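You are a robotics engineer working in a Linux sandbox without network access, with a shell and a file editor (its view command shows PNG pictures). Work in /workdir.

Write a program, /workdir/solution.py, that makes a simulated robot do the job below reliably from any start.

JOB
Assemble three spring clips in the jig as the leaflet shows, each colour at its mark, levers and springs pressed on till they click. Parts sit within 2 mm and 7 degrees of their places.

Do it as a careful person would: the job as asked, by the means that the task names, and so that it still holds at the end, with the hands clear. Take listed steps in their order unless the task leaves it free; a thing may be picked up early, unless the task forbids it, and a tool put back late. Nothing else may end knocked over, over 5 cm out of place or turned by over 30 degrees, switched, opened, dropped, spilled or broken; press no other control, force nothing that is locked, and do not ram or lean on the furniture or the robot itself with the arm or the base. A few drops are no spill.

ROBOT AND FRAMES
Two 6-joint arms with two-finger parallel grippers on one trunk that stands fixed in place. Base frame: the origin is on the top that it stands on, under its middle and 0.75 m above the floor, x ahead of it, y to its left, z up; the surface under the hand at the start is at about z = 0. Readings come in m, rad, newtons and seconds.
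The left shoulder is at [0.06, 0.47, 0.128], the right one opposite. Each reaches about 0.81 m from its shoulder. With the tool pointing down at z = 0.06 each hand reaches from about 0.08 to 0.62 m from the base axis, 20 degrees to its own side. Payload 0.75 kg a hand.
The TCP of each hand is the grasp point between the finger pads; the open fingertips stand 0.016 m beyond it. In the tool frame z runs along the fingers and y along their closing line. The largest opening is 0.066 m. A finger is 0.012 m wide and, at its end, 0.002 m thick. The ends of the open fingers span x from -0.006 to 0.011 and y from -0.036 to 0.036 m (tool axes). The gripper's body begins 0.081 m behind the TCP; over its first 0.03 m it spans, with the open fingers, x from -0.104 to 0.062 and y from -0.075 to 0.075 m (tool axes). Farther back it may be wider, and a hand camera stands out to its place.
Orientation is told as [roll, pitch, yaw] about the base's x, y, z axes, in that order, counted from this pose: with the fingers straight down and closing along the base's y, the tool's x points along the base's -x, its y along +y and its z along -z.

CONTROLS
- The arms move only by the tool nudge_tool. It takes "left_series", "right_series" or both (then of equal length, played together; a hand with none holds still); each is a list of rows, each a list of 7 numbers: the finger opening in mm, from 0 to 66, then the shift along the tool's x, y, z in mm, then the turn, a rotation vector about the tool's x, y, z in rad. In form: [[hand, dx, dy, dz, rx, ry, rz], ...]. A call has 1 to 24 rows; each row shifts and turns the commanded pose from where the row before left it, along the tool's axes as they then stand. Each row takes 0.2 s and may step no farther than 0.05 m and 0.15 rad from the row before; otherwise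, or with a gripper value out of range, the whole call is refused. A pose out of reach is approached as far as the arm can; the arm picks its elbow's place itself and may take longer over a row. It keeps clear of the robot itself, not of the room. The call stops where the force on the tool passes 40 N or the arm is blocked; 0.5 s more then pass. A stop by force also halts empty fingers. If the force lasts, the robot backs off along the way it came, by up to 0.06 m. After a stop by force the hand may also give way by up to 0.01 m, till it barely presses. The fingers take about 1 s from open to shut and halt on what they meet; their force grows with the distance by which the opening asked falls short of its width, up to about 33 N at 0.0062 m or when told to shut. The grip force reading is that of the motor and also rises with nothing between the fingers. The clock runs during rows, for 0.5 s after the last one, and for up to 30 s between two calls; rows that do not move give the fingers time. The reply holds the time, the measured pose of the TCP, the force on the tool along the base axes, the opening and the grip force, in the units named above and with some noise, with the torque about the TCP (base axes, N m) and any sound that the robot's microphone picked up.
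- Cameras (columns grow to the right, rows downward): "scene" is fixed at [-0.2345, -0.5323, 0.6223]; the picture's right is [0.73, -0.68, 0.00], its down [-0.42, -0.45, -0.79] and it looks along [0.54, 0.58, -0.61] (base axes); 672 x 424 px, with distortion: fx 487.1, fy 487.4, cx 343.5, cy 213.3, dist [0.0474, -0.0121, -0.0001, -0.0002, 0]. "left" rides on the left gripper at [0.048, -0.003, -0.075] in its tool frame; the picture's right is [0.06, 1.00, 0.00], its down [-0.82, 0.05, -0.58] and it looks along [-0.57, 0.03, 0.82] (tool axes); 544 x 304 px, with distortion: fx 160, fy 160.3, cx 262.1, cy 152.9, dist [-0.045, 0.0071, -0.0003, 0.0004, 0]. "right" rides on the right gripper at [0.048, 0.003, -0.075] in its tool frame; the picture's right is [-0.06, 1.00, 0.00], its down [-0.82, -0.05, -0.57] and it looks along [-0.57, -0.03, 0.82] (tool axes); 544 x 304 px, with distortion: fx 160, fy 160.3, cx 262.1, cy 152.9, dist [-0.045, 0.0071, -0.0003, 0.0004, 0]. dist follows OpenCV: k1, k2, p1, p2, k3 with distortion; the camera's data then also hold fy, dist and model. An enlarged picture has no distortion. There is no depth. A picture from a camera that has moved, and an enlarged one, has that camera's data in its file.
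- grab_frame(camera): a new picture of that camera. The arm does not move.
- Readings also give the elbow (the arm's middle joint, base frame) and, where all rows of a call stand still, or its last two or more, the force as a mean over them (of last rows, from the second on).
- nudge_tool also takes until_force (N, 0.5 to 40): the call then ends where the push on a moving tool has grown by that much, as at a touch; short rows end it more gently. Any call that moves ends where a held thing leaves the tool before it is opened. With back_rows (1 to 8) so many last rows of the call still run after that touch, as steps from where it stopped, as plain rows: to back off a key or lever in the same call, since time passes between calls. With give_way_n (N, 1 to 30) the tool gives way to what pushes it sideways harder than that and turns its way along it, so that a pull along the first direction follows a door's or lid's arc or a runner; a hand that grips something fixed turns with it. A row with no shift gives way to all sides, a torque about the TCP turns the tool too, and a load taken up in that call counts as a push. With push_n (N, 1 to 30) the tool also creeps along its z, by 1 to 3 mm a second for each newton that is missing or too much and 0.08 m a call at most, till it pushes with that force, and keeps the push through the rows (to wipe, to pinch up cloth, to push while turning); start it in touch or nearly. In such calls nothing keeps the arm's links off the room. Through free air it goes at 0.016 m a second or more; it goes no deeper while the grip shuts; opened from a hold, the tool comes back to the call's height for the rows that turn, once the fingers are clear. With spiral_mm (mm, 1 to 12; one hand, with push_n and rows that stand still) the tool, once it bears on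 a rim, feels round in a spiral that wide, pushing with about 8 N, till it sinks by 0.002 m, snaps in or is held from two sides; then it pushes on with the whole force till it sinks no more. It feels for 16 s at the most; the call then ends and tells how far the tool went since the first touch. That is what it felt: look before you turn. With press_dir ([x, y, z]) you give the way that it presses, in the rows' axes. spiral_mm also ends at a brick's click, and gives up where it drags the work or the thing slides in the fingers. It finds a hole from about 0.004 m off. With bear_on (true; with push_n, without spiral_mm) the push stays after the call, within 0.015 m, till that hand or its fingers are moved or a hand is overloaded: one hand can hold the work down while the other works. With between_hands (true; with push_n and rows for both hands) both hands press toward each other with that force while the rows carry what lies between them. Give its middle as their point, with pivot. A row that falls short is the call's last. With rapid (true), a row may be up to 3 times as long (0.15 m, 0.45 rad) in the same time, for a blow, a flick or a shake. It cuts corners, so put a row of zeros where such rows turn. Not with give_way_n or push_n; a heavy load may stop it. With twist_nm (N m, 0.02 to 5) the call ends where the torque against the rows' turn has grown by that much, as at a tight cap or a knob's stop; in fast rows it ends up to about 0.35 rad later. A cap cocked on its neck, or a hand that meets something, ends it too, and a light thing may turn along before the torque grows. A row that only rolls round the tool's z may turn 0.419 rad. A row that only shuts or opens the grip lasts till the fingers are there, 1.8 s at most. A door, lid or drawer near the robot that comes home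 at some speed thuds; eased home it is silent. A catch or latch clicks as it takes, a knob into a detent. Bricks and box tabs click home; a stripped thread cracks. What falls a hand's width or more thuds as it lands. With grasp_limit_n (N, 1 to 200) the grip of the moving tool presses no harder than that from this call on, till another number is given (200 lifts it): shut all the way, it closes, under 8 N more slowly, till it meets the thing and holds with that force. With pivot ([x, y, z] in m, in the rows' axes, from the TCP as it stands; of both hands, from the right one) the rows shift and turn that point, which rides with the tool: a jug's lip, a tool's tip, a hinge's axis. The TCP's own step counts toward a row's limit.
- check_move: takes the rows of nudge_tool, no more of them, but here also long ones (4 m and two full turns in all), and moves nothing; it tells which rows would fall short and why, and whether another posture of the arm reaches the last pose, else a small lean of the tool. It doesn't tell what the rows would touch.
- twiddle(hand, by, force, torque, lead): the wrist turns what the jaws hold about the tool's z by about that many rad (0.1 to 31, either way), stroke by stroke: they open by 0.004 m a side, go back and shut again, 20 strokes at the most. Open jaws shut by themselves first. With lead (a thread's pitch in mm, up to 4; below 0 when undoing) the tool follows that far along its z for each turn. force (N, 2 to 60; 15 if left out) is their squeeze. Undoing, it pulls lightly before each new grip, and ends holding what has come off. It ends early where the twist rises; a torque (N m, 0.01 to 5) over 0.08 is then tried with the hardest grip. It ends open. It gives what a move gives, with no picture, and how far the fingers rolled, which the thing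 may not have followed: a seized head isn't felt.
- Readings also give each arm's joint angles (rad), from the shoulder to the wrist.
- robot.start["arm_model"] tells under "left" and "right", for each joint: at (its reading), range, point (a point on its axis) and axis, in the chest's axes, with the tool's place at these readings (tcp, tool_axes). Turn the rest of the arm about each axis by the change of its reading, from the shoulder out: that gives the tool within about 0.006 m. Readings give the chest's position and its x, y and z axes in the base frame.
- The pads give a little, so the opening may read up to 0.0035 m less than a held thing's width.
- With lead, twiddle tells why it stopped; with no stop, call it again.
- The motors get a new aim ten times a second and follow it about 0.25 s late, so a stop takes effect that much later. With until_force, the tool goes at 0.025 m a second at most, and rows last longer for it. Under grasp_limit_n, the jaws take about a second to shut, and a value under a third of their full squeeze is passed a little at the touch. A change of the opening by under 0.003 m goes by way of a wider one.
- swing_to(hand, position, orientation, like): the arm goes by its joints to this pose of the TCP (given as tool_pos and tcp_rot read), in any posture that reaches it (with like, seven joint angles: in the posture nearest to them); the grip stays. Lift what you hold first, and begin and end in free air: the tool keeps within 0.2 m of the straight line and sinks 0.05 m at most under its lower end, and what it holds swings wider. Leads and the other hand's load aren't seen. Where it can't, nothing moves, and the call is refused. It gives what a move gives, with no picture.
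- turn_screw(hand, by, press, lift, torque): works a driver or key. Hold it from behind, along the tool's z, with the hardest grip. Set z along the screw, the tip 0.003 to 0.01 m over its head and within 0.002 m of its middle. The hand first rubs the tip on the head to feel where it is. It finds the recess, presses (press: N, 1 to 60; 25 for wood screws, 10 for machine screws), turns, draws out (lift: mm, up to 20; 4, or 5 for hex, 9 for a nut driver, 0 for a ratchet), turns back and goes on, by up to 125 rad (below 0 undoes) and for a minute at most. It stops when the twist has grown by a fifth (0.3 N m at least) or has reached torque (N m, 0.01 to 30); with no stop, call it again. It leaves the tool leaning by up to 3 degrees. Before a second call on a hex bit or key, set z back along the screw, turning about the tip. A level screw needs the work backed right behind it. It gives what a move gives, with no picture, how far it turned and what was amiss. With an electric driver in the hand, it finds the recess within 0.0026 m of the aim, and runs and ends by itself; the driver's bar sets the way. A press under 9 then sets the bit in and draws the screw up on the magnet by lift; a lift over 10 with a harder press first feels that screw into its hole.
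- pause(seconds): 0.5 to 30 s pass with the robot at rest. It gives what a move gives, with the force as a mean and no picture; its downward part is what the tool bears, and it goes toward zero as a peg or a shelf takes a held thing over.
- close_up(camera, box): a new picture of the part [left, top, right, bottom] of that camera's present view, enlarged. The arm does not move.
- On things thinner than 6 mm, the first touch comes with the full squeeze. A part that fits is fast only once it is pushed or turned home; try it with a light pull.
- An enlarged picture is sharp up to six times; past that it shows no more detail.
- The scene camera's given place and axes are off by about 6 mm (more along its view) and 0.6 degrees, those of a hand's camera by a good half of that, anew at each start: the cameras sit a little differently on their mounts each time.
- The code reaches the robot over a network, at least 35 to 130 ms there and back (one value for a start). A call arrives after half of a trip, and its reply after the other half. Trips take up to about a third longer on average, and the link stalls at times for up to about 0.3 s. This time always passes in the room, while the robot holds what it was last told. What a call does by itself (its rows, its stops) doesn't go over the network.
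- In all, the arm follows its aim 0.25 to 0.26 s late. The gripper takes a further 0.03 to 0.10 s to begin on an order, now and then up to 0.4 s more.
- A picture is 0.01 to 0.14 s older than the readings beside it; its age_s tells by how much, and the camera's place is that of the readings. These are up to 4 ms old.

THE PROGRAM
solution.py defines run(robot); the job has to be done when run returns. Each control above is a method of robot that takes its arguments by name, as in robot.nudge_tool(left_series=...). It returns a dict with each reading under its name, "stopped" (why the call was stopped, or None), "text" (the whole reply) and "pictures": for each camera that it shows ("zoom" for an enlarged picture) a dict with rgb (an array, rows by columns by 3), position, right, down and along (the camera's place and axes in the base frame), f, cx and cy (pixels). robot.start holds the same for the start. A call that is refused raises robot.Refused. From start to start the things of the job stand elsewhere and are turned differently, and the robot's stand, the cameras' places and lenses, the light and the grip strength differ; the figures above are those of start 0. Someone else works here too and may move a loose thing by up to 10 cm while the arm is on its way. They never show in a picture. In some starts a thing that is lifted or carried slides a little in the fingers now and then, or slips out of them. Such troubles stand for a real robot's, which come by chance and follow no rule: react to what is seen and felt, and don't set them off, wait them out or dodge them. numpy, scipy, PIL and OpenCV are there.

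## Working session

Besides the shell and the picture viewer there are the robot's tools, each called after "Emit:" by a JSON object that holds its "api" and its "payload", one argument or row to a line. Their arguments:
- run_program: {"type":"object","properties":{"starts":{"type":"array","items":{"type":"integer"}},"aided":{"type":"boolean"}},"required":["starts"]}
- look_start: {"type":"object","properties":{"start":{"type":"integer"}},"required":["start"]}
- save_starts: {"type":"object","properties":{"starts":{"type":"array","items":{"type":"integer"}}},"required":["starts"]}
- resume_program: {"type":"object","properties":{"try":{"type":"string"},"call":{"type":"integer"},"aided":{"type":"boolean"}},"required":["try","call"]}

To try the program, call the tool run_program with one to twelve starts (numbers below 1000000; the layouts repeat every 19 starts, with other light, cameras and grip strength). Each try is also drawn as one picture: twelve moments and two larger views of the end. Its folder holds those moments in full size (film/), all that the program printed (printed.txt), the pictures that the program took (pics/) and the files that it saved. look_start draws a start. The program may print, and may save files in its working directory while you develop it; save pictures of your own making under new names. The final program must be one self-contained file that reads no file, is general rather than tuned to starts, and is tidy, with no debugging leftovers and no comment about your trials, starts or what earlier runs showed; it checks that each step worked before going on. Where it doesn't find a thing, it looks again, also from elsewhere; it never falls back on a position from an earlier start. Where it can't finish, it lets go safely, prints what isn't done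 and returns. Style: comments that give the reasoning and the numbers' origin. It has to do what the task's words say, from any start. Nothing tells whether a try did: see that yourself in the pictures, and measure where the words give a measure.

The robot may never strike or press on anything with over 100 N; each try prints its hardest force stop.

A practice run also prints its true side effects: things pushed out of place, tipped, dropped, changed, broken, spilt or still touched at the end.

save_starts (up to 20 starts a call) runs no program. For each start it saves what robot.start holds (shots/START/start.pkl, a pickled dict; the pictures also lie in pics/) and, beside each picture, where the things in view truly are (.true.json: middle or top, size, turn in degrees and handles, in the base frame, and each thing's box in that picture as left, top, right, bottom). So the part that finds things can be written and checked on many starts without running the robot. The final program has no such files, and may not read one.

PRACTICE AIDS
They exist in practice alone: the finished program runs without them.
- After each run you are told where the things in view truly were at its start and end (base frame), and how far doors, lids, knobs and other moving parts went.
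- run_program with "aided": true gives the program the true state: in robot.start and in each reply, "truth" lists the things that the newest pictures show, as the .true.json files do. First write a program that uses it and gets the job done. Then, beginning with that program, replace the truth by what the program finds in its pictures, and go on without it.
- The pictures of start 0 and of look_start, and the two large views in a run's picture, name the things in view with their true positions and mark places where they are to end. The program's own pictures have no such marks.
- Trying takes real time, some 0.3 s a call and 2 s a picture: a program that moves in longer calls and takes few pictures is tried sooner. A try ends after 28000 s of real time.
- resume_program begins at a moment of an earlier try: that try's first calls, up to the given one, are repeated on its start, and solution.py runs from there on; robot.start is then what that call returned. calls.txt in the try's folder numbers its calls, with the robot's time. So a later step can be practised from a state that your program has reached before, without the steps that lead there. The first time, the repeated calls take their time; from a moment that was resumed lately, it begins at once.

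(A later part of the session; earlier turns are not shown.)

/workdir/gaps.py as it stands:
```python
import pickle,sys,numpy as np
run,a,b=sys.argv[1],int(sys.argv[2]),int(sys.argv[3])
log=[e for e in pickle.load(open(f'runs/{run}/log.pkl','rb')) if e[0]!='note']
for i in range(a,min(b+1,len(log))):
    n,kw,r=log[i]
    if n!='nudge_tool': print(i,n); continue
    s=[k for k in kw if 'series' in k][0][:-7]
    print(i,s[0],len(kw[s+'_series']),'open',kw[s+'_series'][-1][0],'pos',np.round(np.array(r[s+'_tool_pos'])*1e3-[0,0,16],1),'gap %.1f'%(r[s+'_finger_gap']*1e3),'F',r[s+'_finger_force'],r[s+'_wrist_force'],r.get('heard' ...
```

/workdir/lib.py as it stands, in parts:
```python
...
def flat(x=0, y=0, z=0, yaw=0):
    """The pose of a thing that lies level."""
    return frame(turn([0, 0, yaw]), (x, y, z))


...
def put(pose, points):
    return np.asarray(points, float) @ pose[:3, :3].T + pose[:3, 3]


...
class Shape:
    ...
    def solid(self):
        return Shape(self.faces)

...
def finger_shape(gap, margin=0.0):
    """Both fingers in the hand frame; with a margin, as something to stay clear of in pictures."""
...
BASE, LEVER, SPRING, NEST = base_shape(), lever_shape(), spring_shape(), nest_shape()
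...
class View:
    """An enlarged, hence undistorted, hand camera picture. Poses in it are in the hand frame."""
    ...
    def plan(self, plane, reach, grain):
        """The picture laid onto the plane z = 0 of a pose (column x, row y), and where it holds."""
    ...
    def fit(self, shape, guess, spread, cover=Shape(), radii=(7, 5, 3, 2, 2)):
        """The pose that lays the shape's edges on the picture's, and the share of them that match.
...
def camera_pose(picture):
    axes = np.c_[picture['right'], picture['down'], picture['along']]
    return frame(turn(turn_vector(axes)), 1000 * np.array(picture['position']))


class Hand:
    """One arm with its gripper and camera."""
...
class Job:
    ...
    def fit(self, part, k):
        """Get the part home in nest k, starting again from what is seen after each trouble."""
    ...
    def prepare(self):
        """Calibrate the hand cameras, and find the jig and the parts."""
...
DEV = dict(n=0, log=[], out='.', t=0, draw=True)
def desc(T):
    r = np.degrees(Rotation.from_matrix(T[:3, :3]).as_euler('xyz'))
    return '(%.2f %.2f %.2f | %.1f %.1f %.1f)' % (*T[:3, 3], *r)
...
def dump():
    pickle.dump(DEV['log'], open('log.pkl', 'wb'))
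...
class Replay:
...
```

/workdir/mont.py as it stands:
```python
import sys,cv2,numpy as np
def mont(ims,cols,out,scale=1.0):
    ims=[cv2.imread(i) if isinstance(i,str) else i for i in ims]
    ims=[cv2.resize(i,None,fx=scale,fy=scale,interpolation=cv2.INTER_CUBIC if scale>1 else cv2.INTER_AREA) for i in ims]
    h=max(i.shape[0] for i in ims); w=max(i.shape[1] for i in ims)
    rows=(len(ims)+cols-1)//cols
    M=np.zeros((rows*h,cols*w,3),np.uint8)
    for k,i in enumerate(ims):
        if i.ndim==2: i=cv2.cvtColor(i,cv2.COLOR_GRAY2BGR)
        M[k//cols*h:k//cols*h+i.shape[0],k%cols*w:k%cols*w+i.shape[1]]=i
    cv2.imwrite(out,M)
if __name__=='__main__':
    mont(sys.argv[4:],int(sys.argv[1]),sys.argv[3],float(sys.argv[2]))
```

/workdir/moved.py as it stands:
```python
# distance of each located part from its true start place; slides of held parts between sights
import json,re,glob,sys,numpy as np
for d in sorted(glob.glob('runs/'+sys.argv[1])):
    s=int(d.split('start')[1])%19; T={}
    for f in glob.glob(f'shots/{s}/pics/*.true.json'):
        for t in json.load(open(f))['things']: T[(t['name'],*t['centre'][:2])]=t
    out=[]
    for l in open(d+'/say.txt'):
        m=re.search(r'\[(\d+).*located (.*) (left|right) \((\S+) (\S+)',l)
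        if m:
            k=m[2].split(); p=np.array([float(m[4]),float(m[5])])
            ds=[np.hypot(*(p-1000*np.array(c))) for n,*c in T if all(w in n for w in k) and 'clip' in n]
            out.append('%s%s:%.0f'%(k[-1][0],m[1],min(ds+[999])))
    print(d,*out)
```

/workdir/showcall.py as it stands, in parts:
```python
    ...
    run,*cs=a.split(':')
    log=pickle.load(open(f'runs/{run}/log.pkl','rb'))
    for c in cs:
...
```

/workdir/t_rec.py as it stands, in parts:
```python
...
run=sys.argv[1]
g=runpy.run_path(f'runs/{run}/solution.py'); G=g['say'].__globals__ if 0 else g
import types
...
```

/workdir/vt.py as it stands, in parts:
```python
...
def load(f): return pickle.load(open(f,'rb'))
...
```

Emit:
{"api": "run_program", "payload": {
  "starts": [0,4,7,8,9,10,11,12]
}}

```text
start 0: the program ran to its end; ended at 549 s after 370 calls; force stops 0; side effects: none; picture: runs/024_start0/film.png
truly, at the start (base frame, m): large clip base middle [0.254, 0.279, 0.021], turned -29.0 degrees; large clip base middle [0.228, 0.238, 0.021], turned 146.0 degrees; large clip base middle [0.208, 0.193, 0.021], turned -33.0 degrees; red clip lever middle [0.144, -0.248, 0.017], turned -9.0 degrees; large clip spring middle [0.357, 0.114, 0.006], turned -57.0 degrees; yellow clip lever middle [0.126, -0.295, 0.017], turned -3.0 degrees; large clip spring middle [0.386, -0.213, 0.006], turned -97.0 degrees; blue clip lever middle [0.139, -0.199, 0.017], turned 176.0 degrees; large clip spring middle [0.208, -0.186, 0.006], turned -153.0 degrees; leaflet middle [0.537, -0.09, 0.133], turned -89.0 degrees; ribbed parts board middle [0.23, 0.237, 0.008], turned -121.0 degrees; thick black washer middle [0.41, 0.463, 0.016], turned -90.0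 degrees; ribbed parts board middle [0.136, -0.247, 0.008], turned -96.0 degrees; brass thumb nut middle [0.245, 0.45, 0.009], turned 90.0 degrees; brass thumb nut middle [0.18, 0.45, 0.009], turned 90.0 degrees; copper sprue bush middle [0.41, 0.515, 0.019], turned -90.0 degrees
truly, at the end (base frame, m): large clip base middle [0.231, 0.0, 0.026], turned 0.0 degrees; large clip base middle [0.231, -0.062, 0.026], turned 0.0 degrees; large clip base middle [0.231, 0.063, 0.026], turned 0.0 degrees; red clip lever middle [0.227, 0.063, 0.027], turned 0.0 degrees; large clip spring middle [0.219, 0.063, 0.026], turned -179.0 degrees; yellow clip lever middle [0.227, 0.0, 0.027], turned 0.0 degrees; large clip spring middle [0.218, -0.062, 0.026], turned 180.0 degrees; blue clip lever middle [0.227, -0.062, 0.027], turned 0.0 degrees; large clip spring middle [0.218, 0.0, 0.026], turned 178.0 degrees; ribbed parts board middle [0.23, 0.237, 0.008], turned -121.0 degrees; ribbed parts board middle [0.136, -0.247, 0.008], turned -96.0 degrees; brass thumb nut middle [0.245, 0.45, 0.009], turned 90.0 degrees; brass thumb nut middle [0.18, 0.45, 0.009], turned 90.0 degrees; brass core insert middle [0.25, 0.525, 0.008], turned -80.0 degrees; black core insert middle [0.18, 0.525, 0.008], turned -87.0 degrees; thick black washer middle [0.41, 0.463, 0.016], turned -90.0 degrees

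start 4: the program ran to its end; ended at 730 s after 449 calls; force stops 0; side effects: none; picture: runs/024_start4/film.png
truly, at the start (base frame, m): large clip base middle [0.233, 0.215, 0.021], turned -33.0 degrees; large clip base middle [0.205, 0.176, 0.021], turned 142.0 degrees; large clip base middle [0.182, 0.133, 0.021], turned -37.0 degrees; red clip lever middle [0.287, -0.309, 0.017], turned -10.0 degrees; large clip spring middle [0.389, 0.036, 0.006], turned -113.0 degrees; yellow clip lever middle [0.268, -0.355, 0.017], turned -4.0 degrees; large clip spring middle [0.389, -0.262, 0.006], turned -2.0 degrees; blue clip lever middle [0.283, -0.26, 0.017], turned 175.0 degrees; large clip spring middle [0.327, -0.193, 0.006], turned 177.0 degrees; ribbed parts board middle [0.207, 0.174, 0.008], turned -125.0 degrees; ribbed parts board middle [0.279, -0.308, 0.008], turned -97.0 degrees; leaflet middle [0.588, -0.133, 0.133], turned -97.0 degrees; brass thumb nut middle [0.295, 0.4, 0.009], turned 90.0 degrees; brass thumb nut middle [0.23, 0.4, 0.009], turned 90.0 degrees; thick black washer middle [0.46, 0.413, 0.016], turned -90.0 degrees; brass core insert middle [0.3, 0.475, 0.008], turned -80.0 degrees
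truly, at the end (base frame, m): large clip base middle [0.281, 0.011, 0.026], turned 0.0 degrees; large clip base middle [0.281, -0.112, 0.026], turned 0.0 degrees; large clip base middle [0.281, -0.05, 0.026], turned 0.0 degrees; red clip lever middle [0.277, 0.012, 0.027], turned 0.0 degrees; large clip spring middle [0.268, 0.011, 0.026], turned 2.0 degrees; yellow clip lever middle [0.277, -0.05, 0.027], turned 0.0 degrees; large clip spring middle [0.268, -0.112, 0.026], turned -179.0 degrees; blue clip lever middle [0.277, -0.112, 0.027], turned 0.0 degrees; large clip spring middle [0.268, -0.05, 0.026], turned 1.0 degrees; ribbed parts board middle [0.279, -0.308, 0.008], turned -97.0 degrees; ribbed parts board middle [0.207, 0.174, 0.008], turned -125.0 degrees; brass thumb nut middle [0.23, 0.4, 0.009], turned 90.0 degrees; brass thumb nut middle [0.295, 0.4, 0.009], turned 90.0 degrees; black core insert middle [0.23, 0.475, 0.008], turned -87.0 degrees; brass core insert middle [0.3, 0.475, 0.008], turned -80.0 degrees; brass core insert middle [0.23, 0.535, 0.008], turned -85.0 degrees

start 7: the program ran to its end; ended at 529 s after 369 calls; force stops 0; side effects: none; picture: runs/024_start7/film.png
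truly, at the start (base frame, m): large clip base middle [0.176, 0.277, 0.021], turned -21.0 degrees; large clip base middle [0.157, 0.234, 0.021], turned 154.0 degrees; large clip base middle [0.143, 0.187, 0.021], turned -25.0 degrees; red clip lever middle [0.359, -0.231, 0.017], turned -5.0 degrees; large clip spring middle [0.389, 0.018, 0.006], turned -65.0 degrees; yellow clip lever middle [0.344, -0.278, 0.017], turned 1.0 degrees; large clip spring middle [0.364, -0.116, 0.006], turned 1.0 degrees; blue clip lever middle [0.35, -0.182, 0.017], turned -180.0 degrees; large clip spring middle [0.446, -0.054, 0.006], turned -65.0 degrees; ribbed parts board middle [0.351, -0.23, 0.008], turned -92.0 degrees; leaflet middle [0.581, -0.051, 0.133], turned -86.0 degrees; ribbed parts board middle [0.159, 0.232, 0.008], turned -113.0 degrees; brass thumb nut middle [0.295, 0.45, 0.009], turned 90.0 degrees; brass thumb nut middle [0.23, 0.45, 0.009], turned 90.0 degrees; thick black washer middle [0.46, 0.463, 0.016], turned -90.0 degrees; brass core insert middle [0.3, 0.525, 0.008], turned -80.0 degrees
truly, at the end (base frame, m): large clip base middle [0.281, 0.063, 0.026], turned 0.0 degrees; large clip base middle [0.282, 0.001, 0.026], turned 0.0 degrees; large clip base middle [0.281, -0.062, 0.026], turned 0.0 degrees; red clip lever middle [0.276, 0.063, 0.027], turned 0.0 degrees; large clip spring middle [0.268, 0.063, 0.026], turned -179.0 degrees; yellow clip lever middle [0.277, 0.001, 0.027], turned 0.0 degrees; large clip spring middle [0.268, -0.062, 0.026], turned -179.0 degrees; blue clip lever middle [0.277, -0.062, 0.027], turned 0.0 degrees; large clip spring middle [0.269, 0.001, 0.026], turned 177.0 degrees; ribbed parts board middle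 [0.159, 0.232, 0.008], turned -113.0 degrees; ribbed parts board middle [0.351, -0.23, 0.008], turned -92.0 degrees; brass thumb nut middle [0.23, 0.45, 0.009], turned 90.0 degrees; brass thumb nut middle [0.295, 0.45, 0.009], turned 90.0 degrees; black core insert middle [0.23, 0.525, 0.008], turned -87.0 degrees; brass core insert middle [0.3, 0.525, 0.008], turned -80.0 degrees; thick black washer middle [0.46, 0.463, 0.016], turned -90.0 degrees

start 8: the program ran to its end; ended at 612 s after 405 calls; force stops 0; side effects: none; picture: runs/024_start8/film.png
truly, at the start (base frame, m): large clip base middle [0.201, 0.25, 0.021], turned -7.0 degrees; large clip base middle [0.193, 0.202, 0.021], turned 168.0 degrees; large clip base middle [0.191, 0.154, 0.021], turned -11.0 degrees; red clip lever middle [0.321, -0.294, 0.017], turned 25.0 degrees; large clip spring middle [0.316, 0.167, 0.006], turned 175.0 degrees; yellow clip lever middle [0.332, -0.342, 0.017], turned 31.0 degrees; large clip spring middle [0.434, -0.205, 0.006], turned 104.0 degrees; blue clip lever middle [0.29, -0.256, 0.017], turned -150.0 degrees; large clip spring middle [0.445, -0.338, 0.006], turned 55.0 degrees; leaflet middle [0.509, 0.047, 0.133], turned -101.0 degrees; ribbed parts board middle [0.314, -0.297, 0.008], turned -62.0 degrees; ribbed parts board middle [0.196, 0.202, 0.008], turned -99.0 degrees; brass thumb nut middle [0.295, 0.4, 0.009], turned 90.0 degrees; brass thumb nut middle [0.23, 0.4, 0.009], turned 90.0 degrees; thick black washer middle [0.46, 0.413, 0.016], turned -90.0 degrees; copper sprue bush middle [0.46, 0.465, 0.019], turned -90.0 degrees
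truly, at the end (base frame, m): large clip base middle [0.281, 0.012, 0.026], turned 0.0 degrees; large clip base middle [0.282, -0.049, 0.026], turned 0.0 degrees; large clip base middle [0.282, -0.112, 0.026], turned 1.0 degrees; red clip lever middle [0.277, 0.012, 0.027], turned -1.0 degrees; large clip spring middle [0.269, 0.013, 0.026], turned 178.0 degrees; yellow clip lever middle [0.278, -0.049, 0.027], turned 0.0 degrees; large clip spring middle [0.269, -0.112, 0.026], turned -1.0 degrees; blue clip lever middle [0.278, -0.112, 0.027], turned 0.0 degrees; large clip spring middle [0.269, -0.049, 0.026], turned 180.0 degrees; ribbed parts board middle [0.314, -0.297, 0.008], turned -62.0 degrees; ribbed parts board middle [0.196, 0.202, 0.008], turned -99.0 degrees; brass thumb nut middle [0.23, 0.4, 0.009], turned 90.0 degrees; brass thumb nut middle [0.295, 0.4, 0.009], turned 90.0 degrees; black core insert middle [0.23, 0.475, 0.008], turned -87.0 degrees; brass core insert middle [0.3, 0.475, 0.008], turned -80.0 degrees; brass core insert middle [0.23, 0.535, 0.008], turned -85.0 degrees

start 9: the program ran to its end; ended at 514 s after 348 calls; force stops 0; side effects: none; picture: runs/024_start9/film.png
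truly, at the start (base frame, m): large clip base middle [0.272, 0.224, 0.021], turned 13.0 degrees; large clip base middle [0.281, 0.177, 0.021], turned -172.0 degrees; large clip base middle [0.296, 0.13, 0.021], turned 9.0 degrees; red clip lever middle [0.219, -0.28, 0.017], turned 26.0 degrees; large clip spring middle [0.407, 0.136, 0.006], turned -75.0 degrees; yellow clip lever middle [0.231, -0.329, 0.017], turned 32.0 degrees; large clip spring middle [0.378, -0.247, 0.006], turned 6.0 degrees; blue clip lever middle [0.187, -0.243, 0.017], turned -149.0 degrees; large clip spring middle [0.329, -0.234, 0.006], turned -31.0 degrees; leaflet middle [0.543, 0.075, 0.133], turned -88.0 degrees; ribbed parts board middle [0.283, 0.177, 0.008], turned -79.0 degrees; ribbed parts board middle [0.212, -0.284, 0.008], turned -61.0 degrees; brass thumb nut middle [0.295, 0.4, 0.009], turned 90.0 degrees; brass thumb nut middle [0.23, 0.4, 0.009], turned 90.0 degrees; thick black washer middle [0.46, 0.413, 0.016], turned -90.0 degrees; copper sprue bush middle [0.46, 0.465, 0.019], turned -90.0 degrees
truly, at the end (base frame, m): large clip base middle [0.281, 0.012, 0.026], turned 0.0 degrees; large clip base middle [0.281, -0.051, 0.026], turned 0.0 degrees; large clip base middle [0.282, -0.112, 0.026], turned -1.0 degrees; red clip lever middle [0.277, 0.013, 0.027], turned 0.0 degrees; large clip spring middle [0.268, 0.012, 0.026], turned 180.0 degrees; yellow clip lever middle [0.277, -0.051, 0.027], turned 0.0 degrees; large clip spring middle [0.269, -0.112, 0.026], turned 177.0 degrees; blue clip lever middle [0.277, -0.112, 0.027], turned -1.0 degrees; large clip spring middle [0.268, -0.051, 0.026], turned 1.0 degrees; ribbed parts board middle [0.212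, -0.284, 0.008], turned -61.0 degrees; brass thumb nut middle [0.23, 0.4, 0.009], turned 90.0 degrees; ribbed parts board middle [0.283, 0.177, 0.008], turned -79.0 degrees; brass thumb nut middle [0.295, 0.4, 0.009], turned 90.0 degrees; black core insert middle [0.23, 0.475, 0.008], turned -87.0 degrees; brass core insert middle [0.3, 0.475, 0.008], turned -80.0 degrees; brass core insert middle [0.23, 0.535, 0.008], turned -85.0 degrees

start 10: the program ran to its end; ended at 1210 s after 1081 calls; force stops 0; side effects: none; picture: runs/024_start10/film.png
truly, at the start (base frame, m): large clip base middle [0.314, 0.222, 0.021], turned -31.0 degrees; large clip base middle [0.287, 0.183, 0.021], turned 144.0 degrees; large clip base middle [0.265, 0.139, 0.021], turned -35.0 degrees; red clip lever middle [0.176, -0.3, 0.017], turned -14.0 degrees; large clip spring middle [0.401, 0.066, 0.006], turned 130.0 degrees; yellow clip lever middle [0.154, -0.344, 0.017], turned -8.0 degrees; large clip spring middle [0.213, -0.167, 0.006], turned 38.0 degrees; blue clip lever middle [0.175, -0.251, 0.017], turned 171.0 degrees; large clip spring middle [0.387, -0.204, 0.006], turned 149.0 degrees; ribbed parts board middle [0.289, 0.181, 0.008], turned -123.0 degrees; brass thumb nut middle [0.295, 0.4, 0.009], turned 90.0 degrees; ribbed parts board middle [0.168, -0.298, 0.008], turned -101.0 degrees; leaflet middle [0.596, 0.008, 0.133], turned -81.0 degrees; brass thumb nut middle [0.23, 0.4, 0.009], turned 90.0 degrees; thick black washer middle [0.46, 0.413, 0.016], turned -90.0 degrees; brass core insert middle [0.3, 0.475, 0.008], turned -80.0 degrees
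truly, at the end (base frame, m): large clip base middle [0.282, -0.049, 0.026], turned 0.0 degrees; large clip base middle [0.281, 0.012, 0.026], turned 0.0 degrees; large clip base middle [0.281, -0.111, 0.026], turned 0.0 degrees; red clip lever middle [0.277, 0.012, 0.027], turned 0.0 degrees; large clip spring middle [0.401, 0.066, 0.006], turned 130.0 degrees; yellow clip lever middle [0.154, -0.344, 0.017], turned -8.0 degrees; large clip spring middle [0.213, -0.167, 0.006], turned 38.0 degrees; blue clip lever middle [0.277, -0.111, 0.027], turned 0.0 degrees; large clip spring middle [0.387, -0.204, 0.006], turned 149.0 degrees; ribbed parts board middle [0.168, -0.298, 0.008], turned -101.0 degrees; brass thumb nut middle [0.23, 0.4, 0.009], turned 90.0 degrees; ribbed parts board middle [0.289, 0.181, 0.008], turned -123.0 degrees; brass thumb nut middle [0.295, 0.4, 0.009], turned 90.0 degrees; black core insert middle [0.23, 0.475, 0.008], turned -87.0 degrees; brass core insert middle [0.3, 0.475, 0.008], turned -80.0 degrees; brass core insert middle [0.23, 0.535, 0.008], turned -85.0 degrees
FAILED the yellow lever was not caught right

start 11: the program ran to its end; ended at 1219 s after 843 calls; force stops 1, the hardest at 50 N; side effects: none; picture: runs/024_start11/film.png
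truly, at the start (base frame, m): large clip base middle [0.188, 0.22, 0.021], turned -23.0 degrees; large clip base middle [0.167, 0.177, 0.021], turned 152.0 degrees; large clip base middle [0.151, 0.13, 0.021], turned -27.0 degrees; red clip lever middle [0.216, -0.315, 0.017], turned 28.0 degrees; large clip spring middle [0.264, 0.14, 0.006], turned 74.0 degrees; yellow clip lever middle [0.23, -0.362, 0.017], turned 34.0 degrees; large clip spring middle [0.327, -0.061, 0.006], turned 136.0 degrees; blue clip lever middle [0.182, -0.279, 0.017], turned -147.0 degrees; large clip spring middle [0.17, -0.195, 0.006], turned -151.0 degrees; leaflet middle [0.521, 0.004, 0.133], turned -73.0 degrees; ribbed parts board middle [0.169, 0.175, 0.008], turned -115.0 degrees; brass thumb nut middle [0.245, 0.4, 0.009], turned 90.0 degrees; thick black washer middle [0.41, 0.413, 0.016], turned -90.0 degrees; ribbed parts board middle [0.209, -0.319, 0.008], turned -59.0 degrees; brass thumb nut middle [0.18, 0.4, 0.009], turned 90.0 degrees; copper sprue bush middle [0.41, 0.465, 0.019], turned -90.0 degrees
truly, at the end (base frame, m): large clip base middle [0.232, 0.011, 0.026], turned 0.0 degrees; large clip base middle [0.231, -0.049, 0.026], turned 0.0 degrees; large clip base middle [0.231, -0.113, 0.026], turned 0.0 degrees; red clip lever middle [0.227, 0.011, 0.027], turned 0.0 degrees; large clip spring middle [0.218, -0.05, 0.026], turned -3.0 degrees; yellow clip lever middle [0.227, -0.049, 0.027], turned 0.0 degrees; large clip spring middle [0.219, 0.012, 0.026], turned -176.0 degrees; blue clip lever middle [0.227, -0.113, 0.027], turned -1.0 degrees; large clip spring middle [0.218, -0.112, 0.026], turned 179.0 degrees; ribbed parts board middle [0.209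, -0.319, 0.008], turned -59.0 degrees; brass thumb nut middle [0.245, 0.4, 0.009], turned 90.0 degrees; brass thumb nut middle [0.18, 0.4, 0.009], turned 90.0 degrees; ribbed parts board middle [0.169, 0.175, 0.008], turned -115.0 degrees; brass core insert middle [0.25, 0.475, 0.008], turned -80.0 degrees; black core insert middle [0.18, 0.475, 0.008], turned -87.0 degrees; thick black washer middle [0.41, 0.413, 0.016], turned -90.0 degrees

start 12: the program ran to its end; ended at 158 s after 126 calls; force stops 0; side effects: lot board bases is still touched; picture: runs/024_start12/film.png
truly, at the start (base frame, m): large clip base middle [0.22, 0.225, 0.021], turned -23.0 degrees; large clip base middle [0.199, 0.182, 0.021], turned 152.0 degrees; large clip base middle [0.184, 0.136, 0.021], turned -27.0 degrees; red clip lever middle [0.164, -0.302, 0.017], turned -36.0 degrees; large clip spring middle [0.364, 0.164, 0.006], turned -94.0 degrees; yellow clip lever middle [0.128, -0.335, 0.017], turned -30.0 degrees; large clip spring middle [0.409, -0.224, 0.006], turned 54.0 degrees; blue clip lever middle [0.182, -0.256, 0.017], turned 149.0 degrees; large clip spring middle [0.374, -0.287, 0.006], turned -117.0 degrees; ribbed parts board middle [0.201, 0.181, 0.008], turned -115.0 degrees; leaflet middle [0.561, -0.081, 0.133], turned -91.0 degrees; ribbed parts board middle [0.158, -0.297, 0.008], turned -123.0 degrees; brass thumb nut middle [0.295, 0.4, 0.009], turned 90.0 degrees; brass thumb nut middle [0.23, 0.4, 0.009], turned 90.0 degrees; thick black washer middle [0.46, 0.413, 0.016], turned -90.0 degrees; brass core insert middle [0.3, 0.475, 0.008], turned -80.0 degrees
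truly, at the end (base frame, m): large clip base middle [0.213, 0.212, 0.017], turned -25.0 degrees; large clip base middle [0.2, 0.182, 0.021], turned 152.0 degrees; large clip base middle [0.184, 0.136, 0.021], turned -27.0 degrees; red clip lever middle [0.164, -0.302, 0.017], turned -36.0 degrees; large clip spring middle [0.364, 0.164, 0.006], turned -94.0 degrees; yellow clip lever middle [0.128, -0.335, 0.017], turned -30.0 degrees; large clip spring middle [0.409, -0.224, 0.006], turned 54.0 degrees; blue clip lever middle [0.182, -0.256, 0.017], turned 149.0 degrees; large clip spring middle [0.374, -0.287, 0.006], turned -117.0 degrees; ribbed parts board middle [0.202, 0.181, 0.007], turned -115.0 degrees; brass thumb nut middle [0.23, 0.4, 0.009], turned 90.0 degrees; brass thumb nut middle [0.295, 0.4, 0.009], turned 90.0 degrees; ribbed parts board middle [0.158, -0.297, 0.008], turned -123.0 degrees; black core insert middle [0.23, 0.475, 0.008], turned -87.0 degrees; brass core insert middle [0.3, 0.475, 0.008], turned -80.0 degrees; thick black washer middle [0.46, 0.413, 0.016], turned -90.0 degrees
FAILED the base is no longer where it was
```

```bash
cd /workdir; for s in 0 4 7 8 9 10 11 12; do echo == $s; grep -E "TROUBLE|SLID|STOPPED|FAILED" runs/024_start$s/say.txt | cut -c1-170; done; python3 moved.py '024*'; head -60 runs/024_start12/say.txt | cut -c1-150
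```

```text
== 0
[149 218s] SLID (1.41 0.00 -0.35 | 0.0 -0.2 0.0) (3.62 0.14 -0.20 | 0.1 -0.2 -3.9) 26.60
[267 388s] TROUBLE the spring is no longer where it was
== 4
[231 364s] SLID (0.14 -0.00 0.07 | 0.0 0.0 0.0) (1.25 -0.50 -0.23 | -0.3 -0.9 3.3) 27.30
[281 431s] TROUBLE the spring is no longer where it was
== 7
[315 456s] SLID (1.13 0.00 -8.02 | 0.0 -0.1 0.0) (4.43 -0.33 -8.01 | -0.1 -0.1 -0.5) 12.20
[315 456s] TROUBLE the spring has slid too far in the fingers
== 8
[74 100s] TROUBLE the base is no longer where it was
== 9
[123 176s] SLID (4.90 -0.00 -0.44 | 0.0 -0.1 0.0) (7.41 -0.01 -0.64 | -0.3 -0.3 -0.2) 21.80
== 10
[37 56s] SLID (5.34 -0.00 -0.95 | 0.0 -0.1 0.0) (4.12 0.02 -3.29 | -0.2 1.0 0.4) 21.20
[357 476s] TROUBLE the yellow lever was not caught right
[477 599s] TROUBLE the yellow lever was not caught right
[481 602s] TROUBLE the nest does not show as it should
[601 725s] TROUBLE the yellow lever was not caught right
[721 846s] TROUBLE the yellow lever was not caught right
[841 967s] TROUBLE the yellow lever was not caught right
[961 1088s] TROUBLE the yellow lever was not caught right
[1081 1210s] TROUBLE the yellow lever was not caught right
[1081 1210s] FAILED the yellow lever was not caught right
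== 11
[397 600s] STOPPED stopped in row 4 (right hand): the force on the tool passed its limit at 50 N (the readings are from after the stop); the commanded pose is now the mea
[397 600s] TROUBLE stopped in row 4 (right hand): the force on the tool passed its limit at 50 N (the readings are from after the stop); the commanded pose is now the mea
[514 787s] TROUBLE the spring does not go in
[715 1044s] TROUBLE the spring does not go in
== 12
[28 35s] TROUBLE the base is no longer where it was
[42 52s] TROUBLE the base is no longer where it was
[56 70s] TROUBLE the base is no longer where it was
[70 88s] TROUBLE the base is no longer where it was
[84 105s] TROUBLE the base is no longer where it was
[98 123s] TROUBLE the base is no longer where it was
[112 140s] TROUBLE the base is no longer where it was
[126 158s] TROUBLE the base is no longer where it was
[126 158s] FAILED the base is no longer where it was
runs/024_start0 b24:8 b53:8 b103:7 l138:17 l163:16 l194:18 s224:5 s265:9 s277:74 s319:13
runs/024_start10 b24:12 b61:9 b90:167 b136:8 l171:8 l207:9 l247:8 l367:8 l491:8 l611:7 l731:7 l851:8 l971:8
runs/024_start11 b24:9 b57:7 b76:124 b116:7 l158:2 l228:1 l262:2 s297:2 s361:2 s394:240 s408:7 s523:196 s724:196
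runs/024_start12 b24:26 b38:15 b52:15 b66:15 b80:14 b94:13 b108:13 b122:14
runs/024_start4 b24:4 b57:4 b105:134 b134:5 l163:7 l204:7 l250:7 s279:4 s293:98 s337:3 s385:3
runs/024_start7 b24:8 b47:7 b81:7 l115:2 l138:3 l169:4 s196:3 s255:1 s304:3 s325:209
runs/024_start8 b24:5 b51:3 b72:122 b84:73 b112:3 l157:3 l205:1 l236:2 s263:4 s302:3 s350:1
runs/024_start9 b24:2 b49:0 b70:178 b96:0 l140:7 l172:8 l206:8 s233:2 s267:6 s314:10
[5 6s]   fit other 0.92 (-4.61 4.56 -0.56 | -0.2 0.0 -0.1)
[5 6s]   fit other 0.92 (-4.61 4.56 -0.57 | -0.2 0.0 -0.1)
[5 6s]   fit other 0.92 (-4.61 4.56 -0.56 | -0.2 0.0 -0.1)
[5 6s] cal 0.92 (-4.61 4.56 -0.57 | -0.2 0.0 -0.1)
[8 10s]   fit other 0.86 (-1.64 -0.15 -2.87 | 0.2 0.3 0.1)
[8 10s]   fit other 0.86 (-1.64 -0.15 -2.87 | 0.2 0.3 0.1)
[8 10s]   fit other 0.86 (-1.65 -0.15 -2.86 | 0.2 0.3 0.1)
[8 10s] cal 0.86 (-1.64 -0.15 -2.87 | 0.2 0.3 0.1)
[21 26s] ('red', 'yellow', 'blue') (281.18 -52.46 20.02 | 0.1 0.1 1.4) (281.18 -52.46 20.02 | 0.1 0.1 1.4)
[24 30s]   fit base 0.90 (-10.93 -12.98 -86.31 | 0.3 -0.6 -29.9)
[24 30s]   identify 0.90 True [1.755 1.671 1.65 ]
[24 30s] located base left (238.23 243.64 7.02 | 0.0 0.0 -29.7)
[26 33s]   fit base 0.85 (3.86 -12.45 -26.84 | 5.1 -1.7 -2.0)
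[28 35s]   fit base 0.31 (10.77 -2.17 -14.32 | 0.9 -3.2 1.6)
[28 35s] TROUBLE the base is no longer where it was
[32 40s]   jig 0.88 (287.59 -50.44 13.71 | 2.0 -0.7 -3.6)
[32 40s]   fit base 0.30 (17.37 -1.88 -18.98 | -0.2 2.8 -5.9)
[32 40s] base in seat (-2.94 -0.48 6.38 | -1.4 4.0 -1.1) [0.394 0.381 0.382]
[38 48s]   fit base 0.62 (1.63 -0.91 -89.51 | 0.2 -3.3 -27.6)
[38 48s]   identify 0.62 True [1.569 1.489 1.479]
[38 48s] located base left (231.85 216.25 6.85 | 0.0 0.0 -27.7)
[40 51s]   fit base 0.51 (6.15 -3.14 -36.89 | 1.8 -2.0 0.2)
[42 52s]   fit base 0.44 (6.86 -0.74 -8.88 | 8.4 -0.7 -0.2)
[42 52s] TROUBLE the base is no longer where it was
[46 58s]   jig 0.84 (287.59 -51.02 16.87 | 0.2 1.1 -3.1)
[46 58s]   fit base 0.22 (2.95 -4.81 -13.97 | -3.9 5.5 -2.3)
[46 58s] base in seat (-2.31 -0.28 6.02 | -2.7 4.4 -1.0) [0.458 0.444 0.447]
[52 66s]   fit base 0.64 (1.13 -3.31 -86.06 | -0.4 -2.3 -27.8)
[52 66s]   identify 0.64 True [1.563 1.484 1.472]
[52 66s] located base left (230.99 214.90 7.53 | 0.0 0.0 -27.6)
[54 69s]   fit base 0.50 (6.18 -4.20 -33.06 | 2.9 -1.9 -0.5)
[56 70s]   fit base 0.45 (6.20 -0.68 -6.90 | 9.8 -1.2 0.1)
[56 70s] TROUBLE the base is no longer where it was
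[60 76s]   jig 0.85 (287.40 -51.37 18.82 | -1.2 1.9 -3.1)
[60 76s]   fit base 0.21 (1.02 -9.63 -12.58 | -7.9 1.7 -1.4)
[60 76s] base in seat (-2.80 -4.13 5.29 | -5.8 0.8 -0.7) [0.497 0.482 0.488]
[66 83s]   fit base 0.64 (1.15 -2.36 -84.62 | 0.8 -2.8 -29.2)
[66 83s]   identify 0.64 True [1.544 1.47  1.458]
[66 83s] located base left (230.28 214.75 8.48 | 0.0 0.0 -29.3)
[68 86s]   fit base 0.53 (5.90 -2.09 -33.74 | 1.8 -4.4 1.0)
[70 88s]   fit base 0.39 (6.62 0.76 -9.52 | 2.8 -0.1 0.6)
[70 88s] TROUBLE the base is no longer where it was
[74 93s]   jig 0.85 (287.42 -51.42 17.00 | 0.0 3.5 -2.4)
[74 93s]   fit base 0.24 (4.45 -4.66 -13.22 | -3.5 6.5 -1.0)
[74 93s] base in seat (-2.73 -0.13 6.27 | -3.2 4.4 -1.5) [0.434 0.418 0.422]
[80 101s]   fit base 0.60 (3.40 -0.81 -84.49 | 0.0 -3.8 -29.6)
[80 101s]   identify 0.60 True [1.473 1.4   1.388]
[80 101s] located base left (230.52 216.08 7.98 | 0.0 0.0 -29.5)
[82 104s]   fit base 0.47 (9.10 -3.39 -37.19 | -0.6 -2.8 1.5)
[84 105s]   fit base 0.37 (4.85 -0.21 -10.54 | 4.2 0.2 -1.0)
[84 105s] TROUBLE the base is no longer where it was
[88 111s]   jig 0.84 (286.39 -50.87 15.37 | 1.1 2.7 -3.4)
[88 111s]   fit base 0.24 (5.63 -5.78 -21.02 | 6.4 1.3 1.3)
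[88 111s] base in seat (-0.82 -3.03 2.24 | 5.8 0.3 0.7) [0.446 0.434 0.438]
[94 119s]   fit base 0.61 (-0.24 -2.11 -88.11 | -1.1 -3.6 -30.1)
[94 119s]   identify 0.61 True [1.551 1.479 1.463]
[94 119s] located base left (231.14 218.34 5.51 | 0.0 0.0 -29.7)
[96 121s]   fit base 0.47 (8.18 -4.91 -35.43 | -0.4 -2.1 -0.5)
[98 123s]   fit base 0.22 (5.93 -6.19 -13.46 | 1.7 1.7 1.8)
[98 123s] TROUBLE the base is no longer where it was
```

```bash
cd /workdir && python3 mont.py 3 0.45 v/a.png runs/024_start12/o024.jpg runs/024_start12/o026.jpg runs/024_start12/o028.jpg runs/024_start12/o038.jpg runs/024_start12/o040.jpg runs/024_start12/o042.jpg; python3 gaps.py 024_start12 22 31; grep -n "\[2[4-9][0-9] \|\[35[0-9] " runs/024_start10/say.txt | tail -22 | cut -c1-170
```

```text
22 r 9 open 66.0 pos [ 220.9 -279.4  226.3] gap 66.0 F 0.0 [3.5, 5.5, 1.4]  
23 l 7 open 66.0 pos [248.7 256.8  93.7] gap 66.0 F 0.2 [1.0, -1.3, 3.1]  
24 close_up
25 l 7 open 34.4 pos [234.2 245.1  36.6] gap 34.0 F 0.1 [1.8, -1.2, 3.1]  
26 close_up
27 l 3 open 34.4 pos [224.3 230.3  20. ] gap 34.3 F 1.1 [0.7, -2.8, 5.3]  
28 close_up
29 l 2 open 34.4 pos [223.5 230.9  34.6] gap 34.0 F 0.1 [-0.3, 1.3, -5.1]  
30 l 13 open 50.0 pos [270.4  11.9  41.8] gap 50.0 F 0.0 [-1.9, 5.2, -0.1]  
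31 l 2 open 50.0 pos [269.5  11.3  41.6] gap 50.0 F 0.2 [-1.3, 3.5, -0.5]  
138:[241 363s] TEXT ['heard: snap']
139:[245 366s]   jig 0.62 (288.13 -55.68 22.00 | 0.3 -0.3 -0.5)
140:[245 366s]   fit lever 0.95 (0.35 -1.10 -22.70 | 1.1 -2.3 0.2)
141:[245 366s] blue lever in seat (0.23 0.69 -0.63 | 0.5 -0.7 -0.3) [0.494 0.956 1.735]
142:[245 366s] RESULT blue lever 2 True (0.23 0.69 -0.63 | 0.5 -0.7 -0.3)
143:[247 370s]   fit lever 0.95 (7.96 11.66 -80.29 | 0.3 0.5 -8.3)
144:[247 370s]   identify 0.95 True [1.986 1.694 0.578]
145:[247 370s] located yellow lever right (159.88 -349.23 16.90 | 0.0 0.0 -8.1)
146:[249 371s]   fit lever 0.94 (5.69 8.69 -69.33 | 0.2 0.7 -5.5)
147:[251 372s]   fit lever 0.93 (4.29 8.58 -48.89 | 0.1 0.5 -5.2)
148:[276 397s]   settle False 25 calls 25s [  4.6   8.4 -48.5] -> [  5.87  10.01 -46.4    8.03   2.29 -90.17] habit [2. 2.]
149:[277 397s]   fit lever 0.95 (5.65 10.39 -46.61 | 0.4 0.2 -5.1)
154:[354 471s]   settle False 25 calls 25s [  5.6   9.7 -45.8] -> [  5.76   9.91 -45.84   9.61   0.77 -90.88] habit [2. 2.]
155:[357 476s] TROUBLE the yellow lever was not caught right
```

View /workdir/v/a.png

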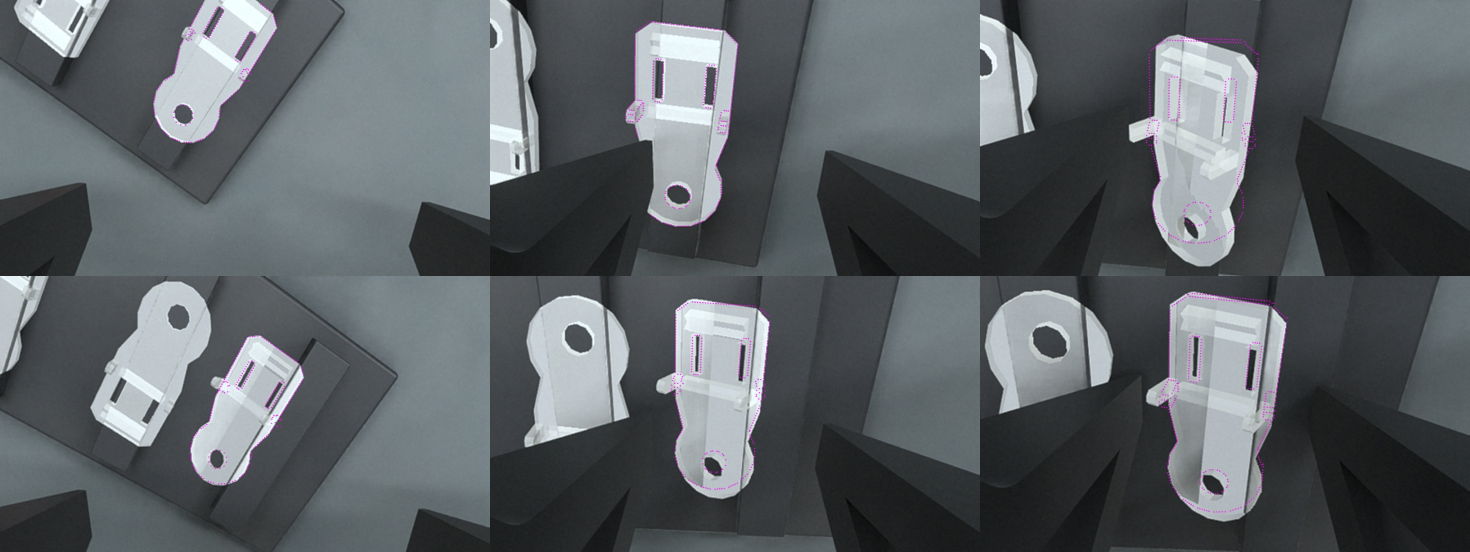

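```bash
cd /workdir && cat > q.py <<'E'
from lib import *
log=pickle.load(open('runs/024_start12/log.pkl','rb'))
R=Replay('runs/024_start12/log.pkl'); H=Hand(R,'left')
H.mount=inv(flat(-4.61,4.56,-.57))@H.mount
for c,g in ((24,flat(-10.93,-12.98,-86.31,np.radians(-29.9))),(26,flat(3.86,-12.45,-26.84,np.radians(-2)))):
    v=View(log[c][2]['pictures']['zoom'],H.mount); rd=camera_pose(log[c][2]['pictures']['zoom'])@inv(H.stated_mount)
    p=g
    for i in range(4):
        p,q=v.fit(BASE,p,(5,5,8,.3,.3,.2),finger_shape(66 if c==24 else 34,.4).solid())
    print(c,q,desc(p),desc(rd),desc(rd@p))
log=pickle.load(open('runs/024_start10/log.pkl','rb'))
for c in (246,248,250,260): print(c,log[c][2]['text'][:900] if c==250 else '',log[c][2]['right_joint angles'])
print(log[0][2]['arm_model']['right']['range'])
E
python3 q.py; awk -F'[][ ]' '$2>=380 && $2<=412' runs/024_start11/say.txt | cut -c1-200;  python3 gaps.py 024_start11 392 402 | cut -c1-150
```

```text
24 0.8955223880597015 (-10.92 -13.03 -86.42 | 6.4 -1.8 -30.2) (248.92 256.50 93.37 | 0.1 -0.1 0.1) (238.24 243.59 6.90 | 6.5 -1.8 -30.1)
26 0.858085808580858 (3.81 -12.49 -26.77 | 5.7 -1.6 -2.0) (233.89 245.73 36.64 | 0.3 0.3 -29.4) (231.02 233.14 9.79 | 6.0 -1.3 -31.4)
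246  [0.867, -0.654, 0.0, 2.529, 0.005, 1.309, 0.908]
248  [0.869, -0.627, 0.0, 2.553, 0.005, 1.253, 0.962]
250 t: 372.5
left_tool_pos: [0.2183, 0.2826, 0.2426]
left_tcp_rot: [0.044, -0.056, -0.011]
left_wrist_force: [0.6, -0.3, 0.6]
left_moment: [-0.01, 0.0, 0.03]
left_finger_gap: 0.0497
left_finger_force: 0.1
left_joint angles: [0.929, -0.375, 0.0, 1.904, -0.072, 1.614, 0.915]
left_elbow: [0.027, 0.5141, 0.4291]
right_tool_pos: [0.1547, -0.3578, 0.0811]
right_tcp_rot: [-0.026, 0.026, -0.1]
right_wrist_force: [-0.6, -1.3, 4.0]
right_moment: [-0.15, 0.08, 0.01]
right_finger_gap: 0.04
right_finger_force: 0.0
right_joint angles: [0.86, -0.585, 0.0, 2.604, 0.007, 1.159, 0.955]
right_elbow: [-0.016, -0.5581, 0.411]
right hand out of reach, approached as far as the arm can: row 3 (row 3: the arm would meet the robot's body; short by 0.004 m and 0.0 rad)
right joints allow a turn about the tool's z of: [2.094, -2.094]
chest position: [0.0001, -0.0001, 0.128]
chest axes: [[1.0, 0.0, 0.0], [0.0, 1.0, 0.0] [0.86, -0.585, 0.0, 2.604, 0.007, 1.159, 0.955]
260  [0.86, -0.581, 0.0, 2.609, 0.007, 1.155, 0.956]
[[-3.05433, 3.05433], [-1.81514, 1.22173], [0.0, 0.0], [0.03491, 3.10669], [-3.05433, 3.05433], [-1.8326, 2.19911], [-3.05433, 3.05433]]
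[383 579s]   jig 0.82 (232.51 -49.77 21.33 | 0.6 0.1 -0.2)
[383 579s]   fit spring 0.98 (1.53 1.03 -30.56 | 0.4 -0.2 0.5)
[383 579s] spring in seat (-0.36 0.25 2.46 | -0.3 0.3 -0.3) [1.621 1.522 1.404]
[386 583s]   settle True 1 calls 1s [-1.4 -1.3 -4.6] -> [-0.67 -0.09 -0.12 -1.02 -3.12  0.86] habit [-0. -1.]
[389 586s] TEXT ['heard: snap']
[392 589s]   jig 0.62 (232.71 -49.81 21.46 | 0.3 0.1 -0.1)
[392 589s]   fit spring 1.00 (-0.69 -2.03 -31.39 | 1.0 -1.3 0.7)
[392 589s] spring in seat (-0.30 -0.59 0.03 | 1.5 -1.2 0.4) [1.54  1.44  1.329]
[392 589s] RESULT spring 2 True (-0.30 -0.59 0.03 | 1.5 -1.2 0.4)
[394 593s]   fit spring 0.71 (60.76 -7.12 -90.66 | -0.1 -0.0 82.8)
[394 593s]   identify 0.71 True [0.48  0.551 0.767]
[394 593s] located spring right (536.04 -179.29 2.92 | 0.0 0.0 82.4)
[396 598s]   fit spring 0.70 (42.56 16.95 -58.09 | -1.2 -3.4 -5.2)
[397 600s] STOPPED stopped in row 4 (right hand): the force on the tool passed its limit at 50 N (the readings are from after the stop); the commanded pose is now the measured one
[397 600s] TEXT ['stops so far: 1, the hardest at 50 N', 'stopped in row 4 (right hand): the force on the tool passed its limit at 50 N (the readings are from after the stop); the commanded pose is no
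[397 600s] TROUBLE stopped in row 4 (right hand): the force on the tool passed its limit at 50 N (the readings are from after the stop); the commanded pose is now the measured one
[398 601s] TEXT ['stops so far: 1, the hardest at 50 N']
[399 604s] TEXT ['stops so far: 1, the hardest at 50 N']
[400 606s] TEXT ['stops so far: 1, the hardest at 50 N']
[401 606s]   jig 0.83 (232.76 -49.85 21.07 | -0.1 0.1 0.0)
[401 606s]   fit spring 0.25 (-11.04 2.79 -33.11 | -0.1 2.7 -0.3)
[401 606s] spring in seat (-1.95 2.92 1.53 | 0.7 0.5 -0.3) [1.148 1.06  0.622]
[402 611s] TEXT ['stops so far: 1, the hardest at 50 N']
[404 613s] TEXT ['stops so far: 1, the hardest at 50 N']
[406 616s] TEXT ['stops so far: 1, the hardest at 50 N']
[407 619s] TEXT ['stops so far: 1, the hardest at 50 N']
[408 619s]   fit spring 0.74 (11.89 1.94 -86.07 | 0.0 0.4 73.1)
[408 619s]   identify 0.74 True [1.846 1.819 1.75 ]
[408 619s] located spring left (261.33 133.01 6.67 | 0.0 0.0 72.7)
[409 623s] TEXT ['stops so far: 1, the hardest at 50 N']
[410 623s]   fit spring 0.93 (5.50 0.84 -41.94 | 0.0 0.0 0.2)
[411 624s] TEXT ['stops so far: 1, the hardest at 50 N']
[412 624s]   fit spring 0.83 (3.47 -0.30 -14.75 | -0.0 0.1 0.4)
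392 close_up
393 r 13 open 66.0 pos [ 475.5 -171.9   93.7] gap 66.0 F 0.1 [-9.8, -6.0, -2.5]  
394 close_up
395 r 19 open 24.6 pos [ 520.4 -144.2   69.3] gap 22.8 F 0.0 [-19.3, 8.1, 31.1]  
396 close_up
397 r 4 open 24.6 pos [ 518.2 -140.6   68. ] gap 25.6 F 0.0 [-7.5, -5.2, -2.0]  stopped in row 4 (right hand): the force on the tool passed its limit 
398 r 3 open 24.6 pos [ 520.8 -140.1   97.6] gap 24.8 F 0.0 [6.5, 4.3, -1.4]  
399 r 15 open 50.0 pos [225.  -50.   56.5] gap 49.6 F 0.0 [1.2, 1.5, 3.0]  
400 r 2 open 50.0 pos [227.8 -50.6  56.6] gap 49.6 F 0.0 [-0.5, -0.2, -1.2]  
401 close_up
402 r 13 open 66.0 pos [ 389.8 -172.3  214.6] gap 65.6 F 0.0 [-6.9, -6.0, -4.5]  
```

```bash
cd /workdir && python3 mont.py 3 0.45 v/a.png runs/024_start11/o394.jpg runs/024_start11/o396.jpg $(ls runs/024_start11/o4[3-9]*.jpg | sed -n '2p;5p;9p;12p'); awk -F'[][ ]' '$2>=412 && $2<=514' runs/024_start11/say.txt | grep -E "seat|settle|held" | cut -c1-150; python3 - <<'E'
import json,glob,numpy as np
for s in range(19):
    T={}
    for f in glob.glob(f'/workdir/shots/{s}/pics/*.true.json'):
        for t in json.load(open(f))['things']:
            if 'clip' in t['name']: T[(t['name'],*t['centre'][:2])]=t
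    o=[(k[0][:12],k[1],k[2],t['yaw'],round(1000*np.hypot(k[1]-.06,abs(k[2])-.47))) for k,t in T.items() if np.hypot(k[1]-.06,abs(k[2])-.47)<.21]
    if o: print(s,o)
E
```

```text
[421 644s]   settle True 9 calls 19s [ 0.9  1.8 -9.7] -> [ 0.2   0.17 -0.41 -7.36 -0.91  6.7 ] habit [ 2. -3.]
[423 645s] held (1.66 -0.00 -6.25 | 0.0 0.4 0.0) 12.00
[426 650s] part in seat (-1.19 2.47 22.96 | 0.6 0.6 0.6)
[427 653s]   settle True 1 calls 3s [  1.2  -2.6 -11. ] -> [ 0.81  0.57 -0.37 -6.02 -1.88  1.75] habit [ 0. -3.]
[428 653s] part in seat (-0.89 -0.56 12.22 | 0.0 0.1 0.1)
[453 688s]   settle False 25 calls 35s [ 1.   0.3 -2.2] -> [ 2.62  0.48 -0.42  0.06 -3.95  5.17] habit [ 0. -2.]
[455 689s] part in seat (-2.98 -0.22 17.07 | -0.1 0.2 -0.6)
[458 694s]   settle True 3 calls 5s [ 3.  -0.1 -5.1] -> [ 0.88  0.44 -1.41 -0.38 -3.19  2.89] habit [ 0. -2.]
[459 694s] part in seat (-1.05 -0.74 14.06 | -0.1 0.0 -0.1)
[484 730s]   settle False 25 calls 36s [ 1.1  0.5 -4.1] -> [ 0.73  1.06 -1.47  2.67 -0.74  3.17] habit [-0. -2.]
[486 731s] part in seat (-0.38 -2.79 18.54 | 0.3 0.5 -0.3)
[488 736s]   settle True 2 calls 5s [ 0.5  2.5 -6.6] -> [ 0.98 -0.3   0.34 -7.29 -5.42  6.09] habit [-3. -0.]
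[489 736s] part in seat (-0.52 0.22 11.08 | 0.4 0.4 -0.4)
[514 787s]   settle False 25 calls 51s [ 0.6 -0.5 -1.1] -> [-0.4  -1.72 -0.96 -6.53 -1.26  2.69] habit [-2.  4.]
0 [('yellow clip ', 0.126, -0.295, -3.0, 187)]
10 [('red clip lev', 0.176, -0.3, -14.0, 206), ('yellow clip ', 0.154, -0.344, -8.0, 157)]
11 [('yellow clip ', 0.23, -0.362, 34.0, 201)]
12 [('red clip lev', 0.164, -0.302, -36.0, 198), ('yellow clip ', 0.128, -0.335, -30.0, 151)]
16 [('red clip lev', 0.187, -0.306, -1.0, 207), ('yellow clip ', 0.176, -0.354, 5.0, 164)]
18 [('large clip s', 0.185, 0.315, 73.0, 199), ('yellow clip ', 0.165, -0.316, -8.0, 186)]
```

View /workdir/v/a.png

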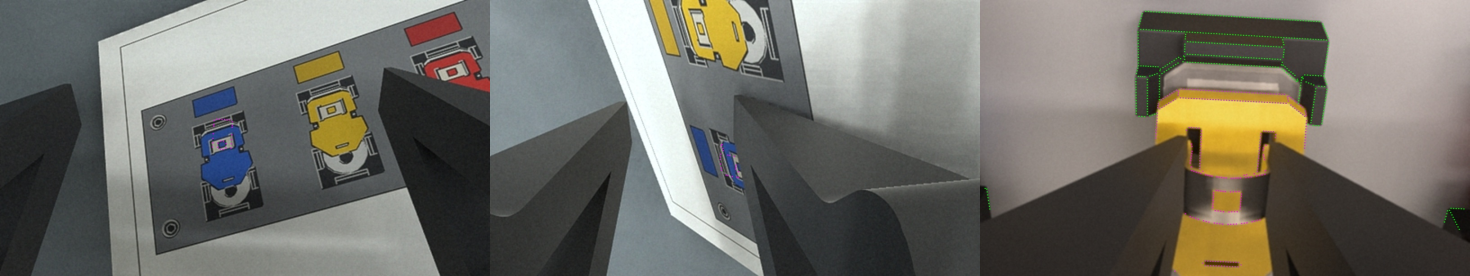

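```bash
cd /workdir && cat > getsurv.py <<'E'
# replay prepare() of runs with their own solution.py; store the survey views' raw data
import sys,pickle,os,types,glob
for run in sys.argv[1:]:
    src=open(f'{run}/solution.py').read(); m=types.ModuleType('m'); sys.modules['m']=m; exec(compile(src,'s','exec'),m.__dict__)
    m.DEV['file']=open(os.devnull,'w'); R=m.Replay(f'{run}/log.pkl'); R.log=[e for e in R.log if e[0]!='note']; cases=[]; s0=m.sightings
    def sg(view,hand):
        r=s0(view,hand); cases.append(dict(p=R.log[R.i][2]['pictures']['zoom'],mount=hand.mount,pose=hand.pose,gap=hand.gap,grey=hand.grey,side=hand.side,seen=r)); return r
    m.sightings=sg
    try: m.Job(R).prepare()
    except Exception as e: print(run,repr(e))
    pickle.dump(cases,open(f'v/surv_{os.path.basename(run)}.pkl','wb'))
E
python3 getsurv.py runs/023_start* runs/024_start*; cat > q.py <<'E'
from lib import *
from mont import mont
ims=[]
for run in ('024_start11','023_start2'):
  for c in pickle.load(open(f'v/surv_{run}.pkl','rb')):
    v=View(c['p'],c['mount']); centre=put(c['pose'],(40,0,0))[:2]
    im,seen=v.plan(inv(c['pose'])@flat(*centre,10),330,1.0); light=im.mean(axis=2)
    o=np.uint8(im[:,:,::-1]*seen[...,None]).copy()
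    cs,_=cv2.findContours(np.uint8(seen&(light>1.5*c['grey'].mean())),cv2.RETR_LIST,cv2.CHAIN_APPROX_NONE); cv2.drawContours(o,cs,-1,(0,255,0),1)
    for k,x,y in c['seen']:
        if 'mark' not in k: cv2.circle(o,tuple(np.int32(np.array([x,y])-centre+330).tolist()),14,(255,0,255) if k=='spring' else (0,255,255),2)
    ims.append(o[:,150:].transpose(1,0,2)[::-1,::-1].copy())
mont(ims[1:6:1]+ims[8:9]+ims[10:12],4,'v/a.png',0.6)
E
python3 q.py
```

```text
(no output)
```

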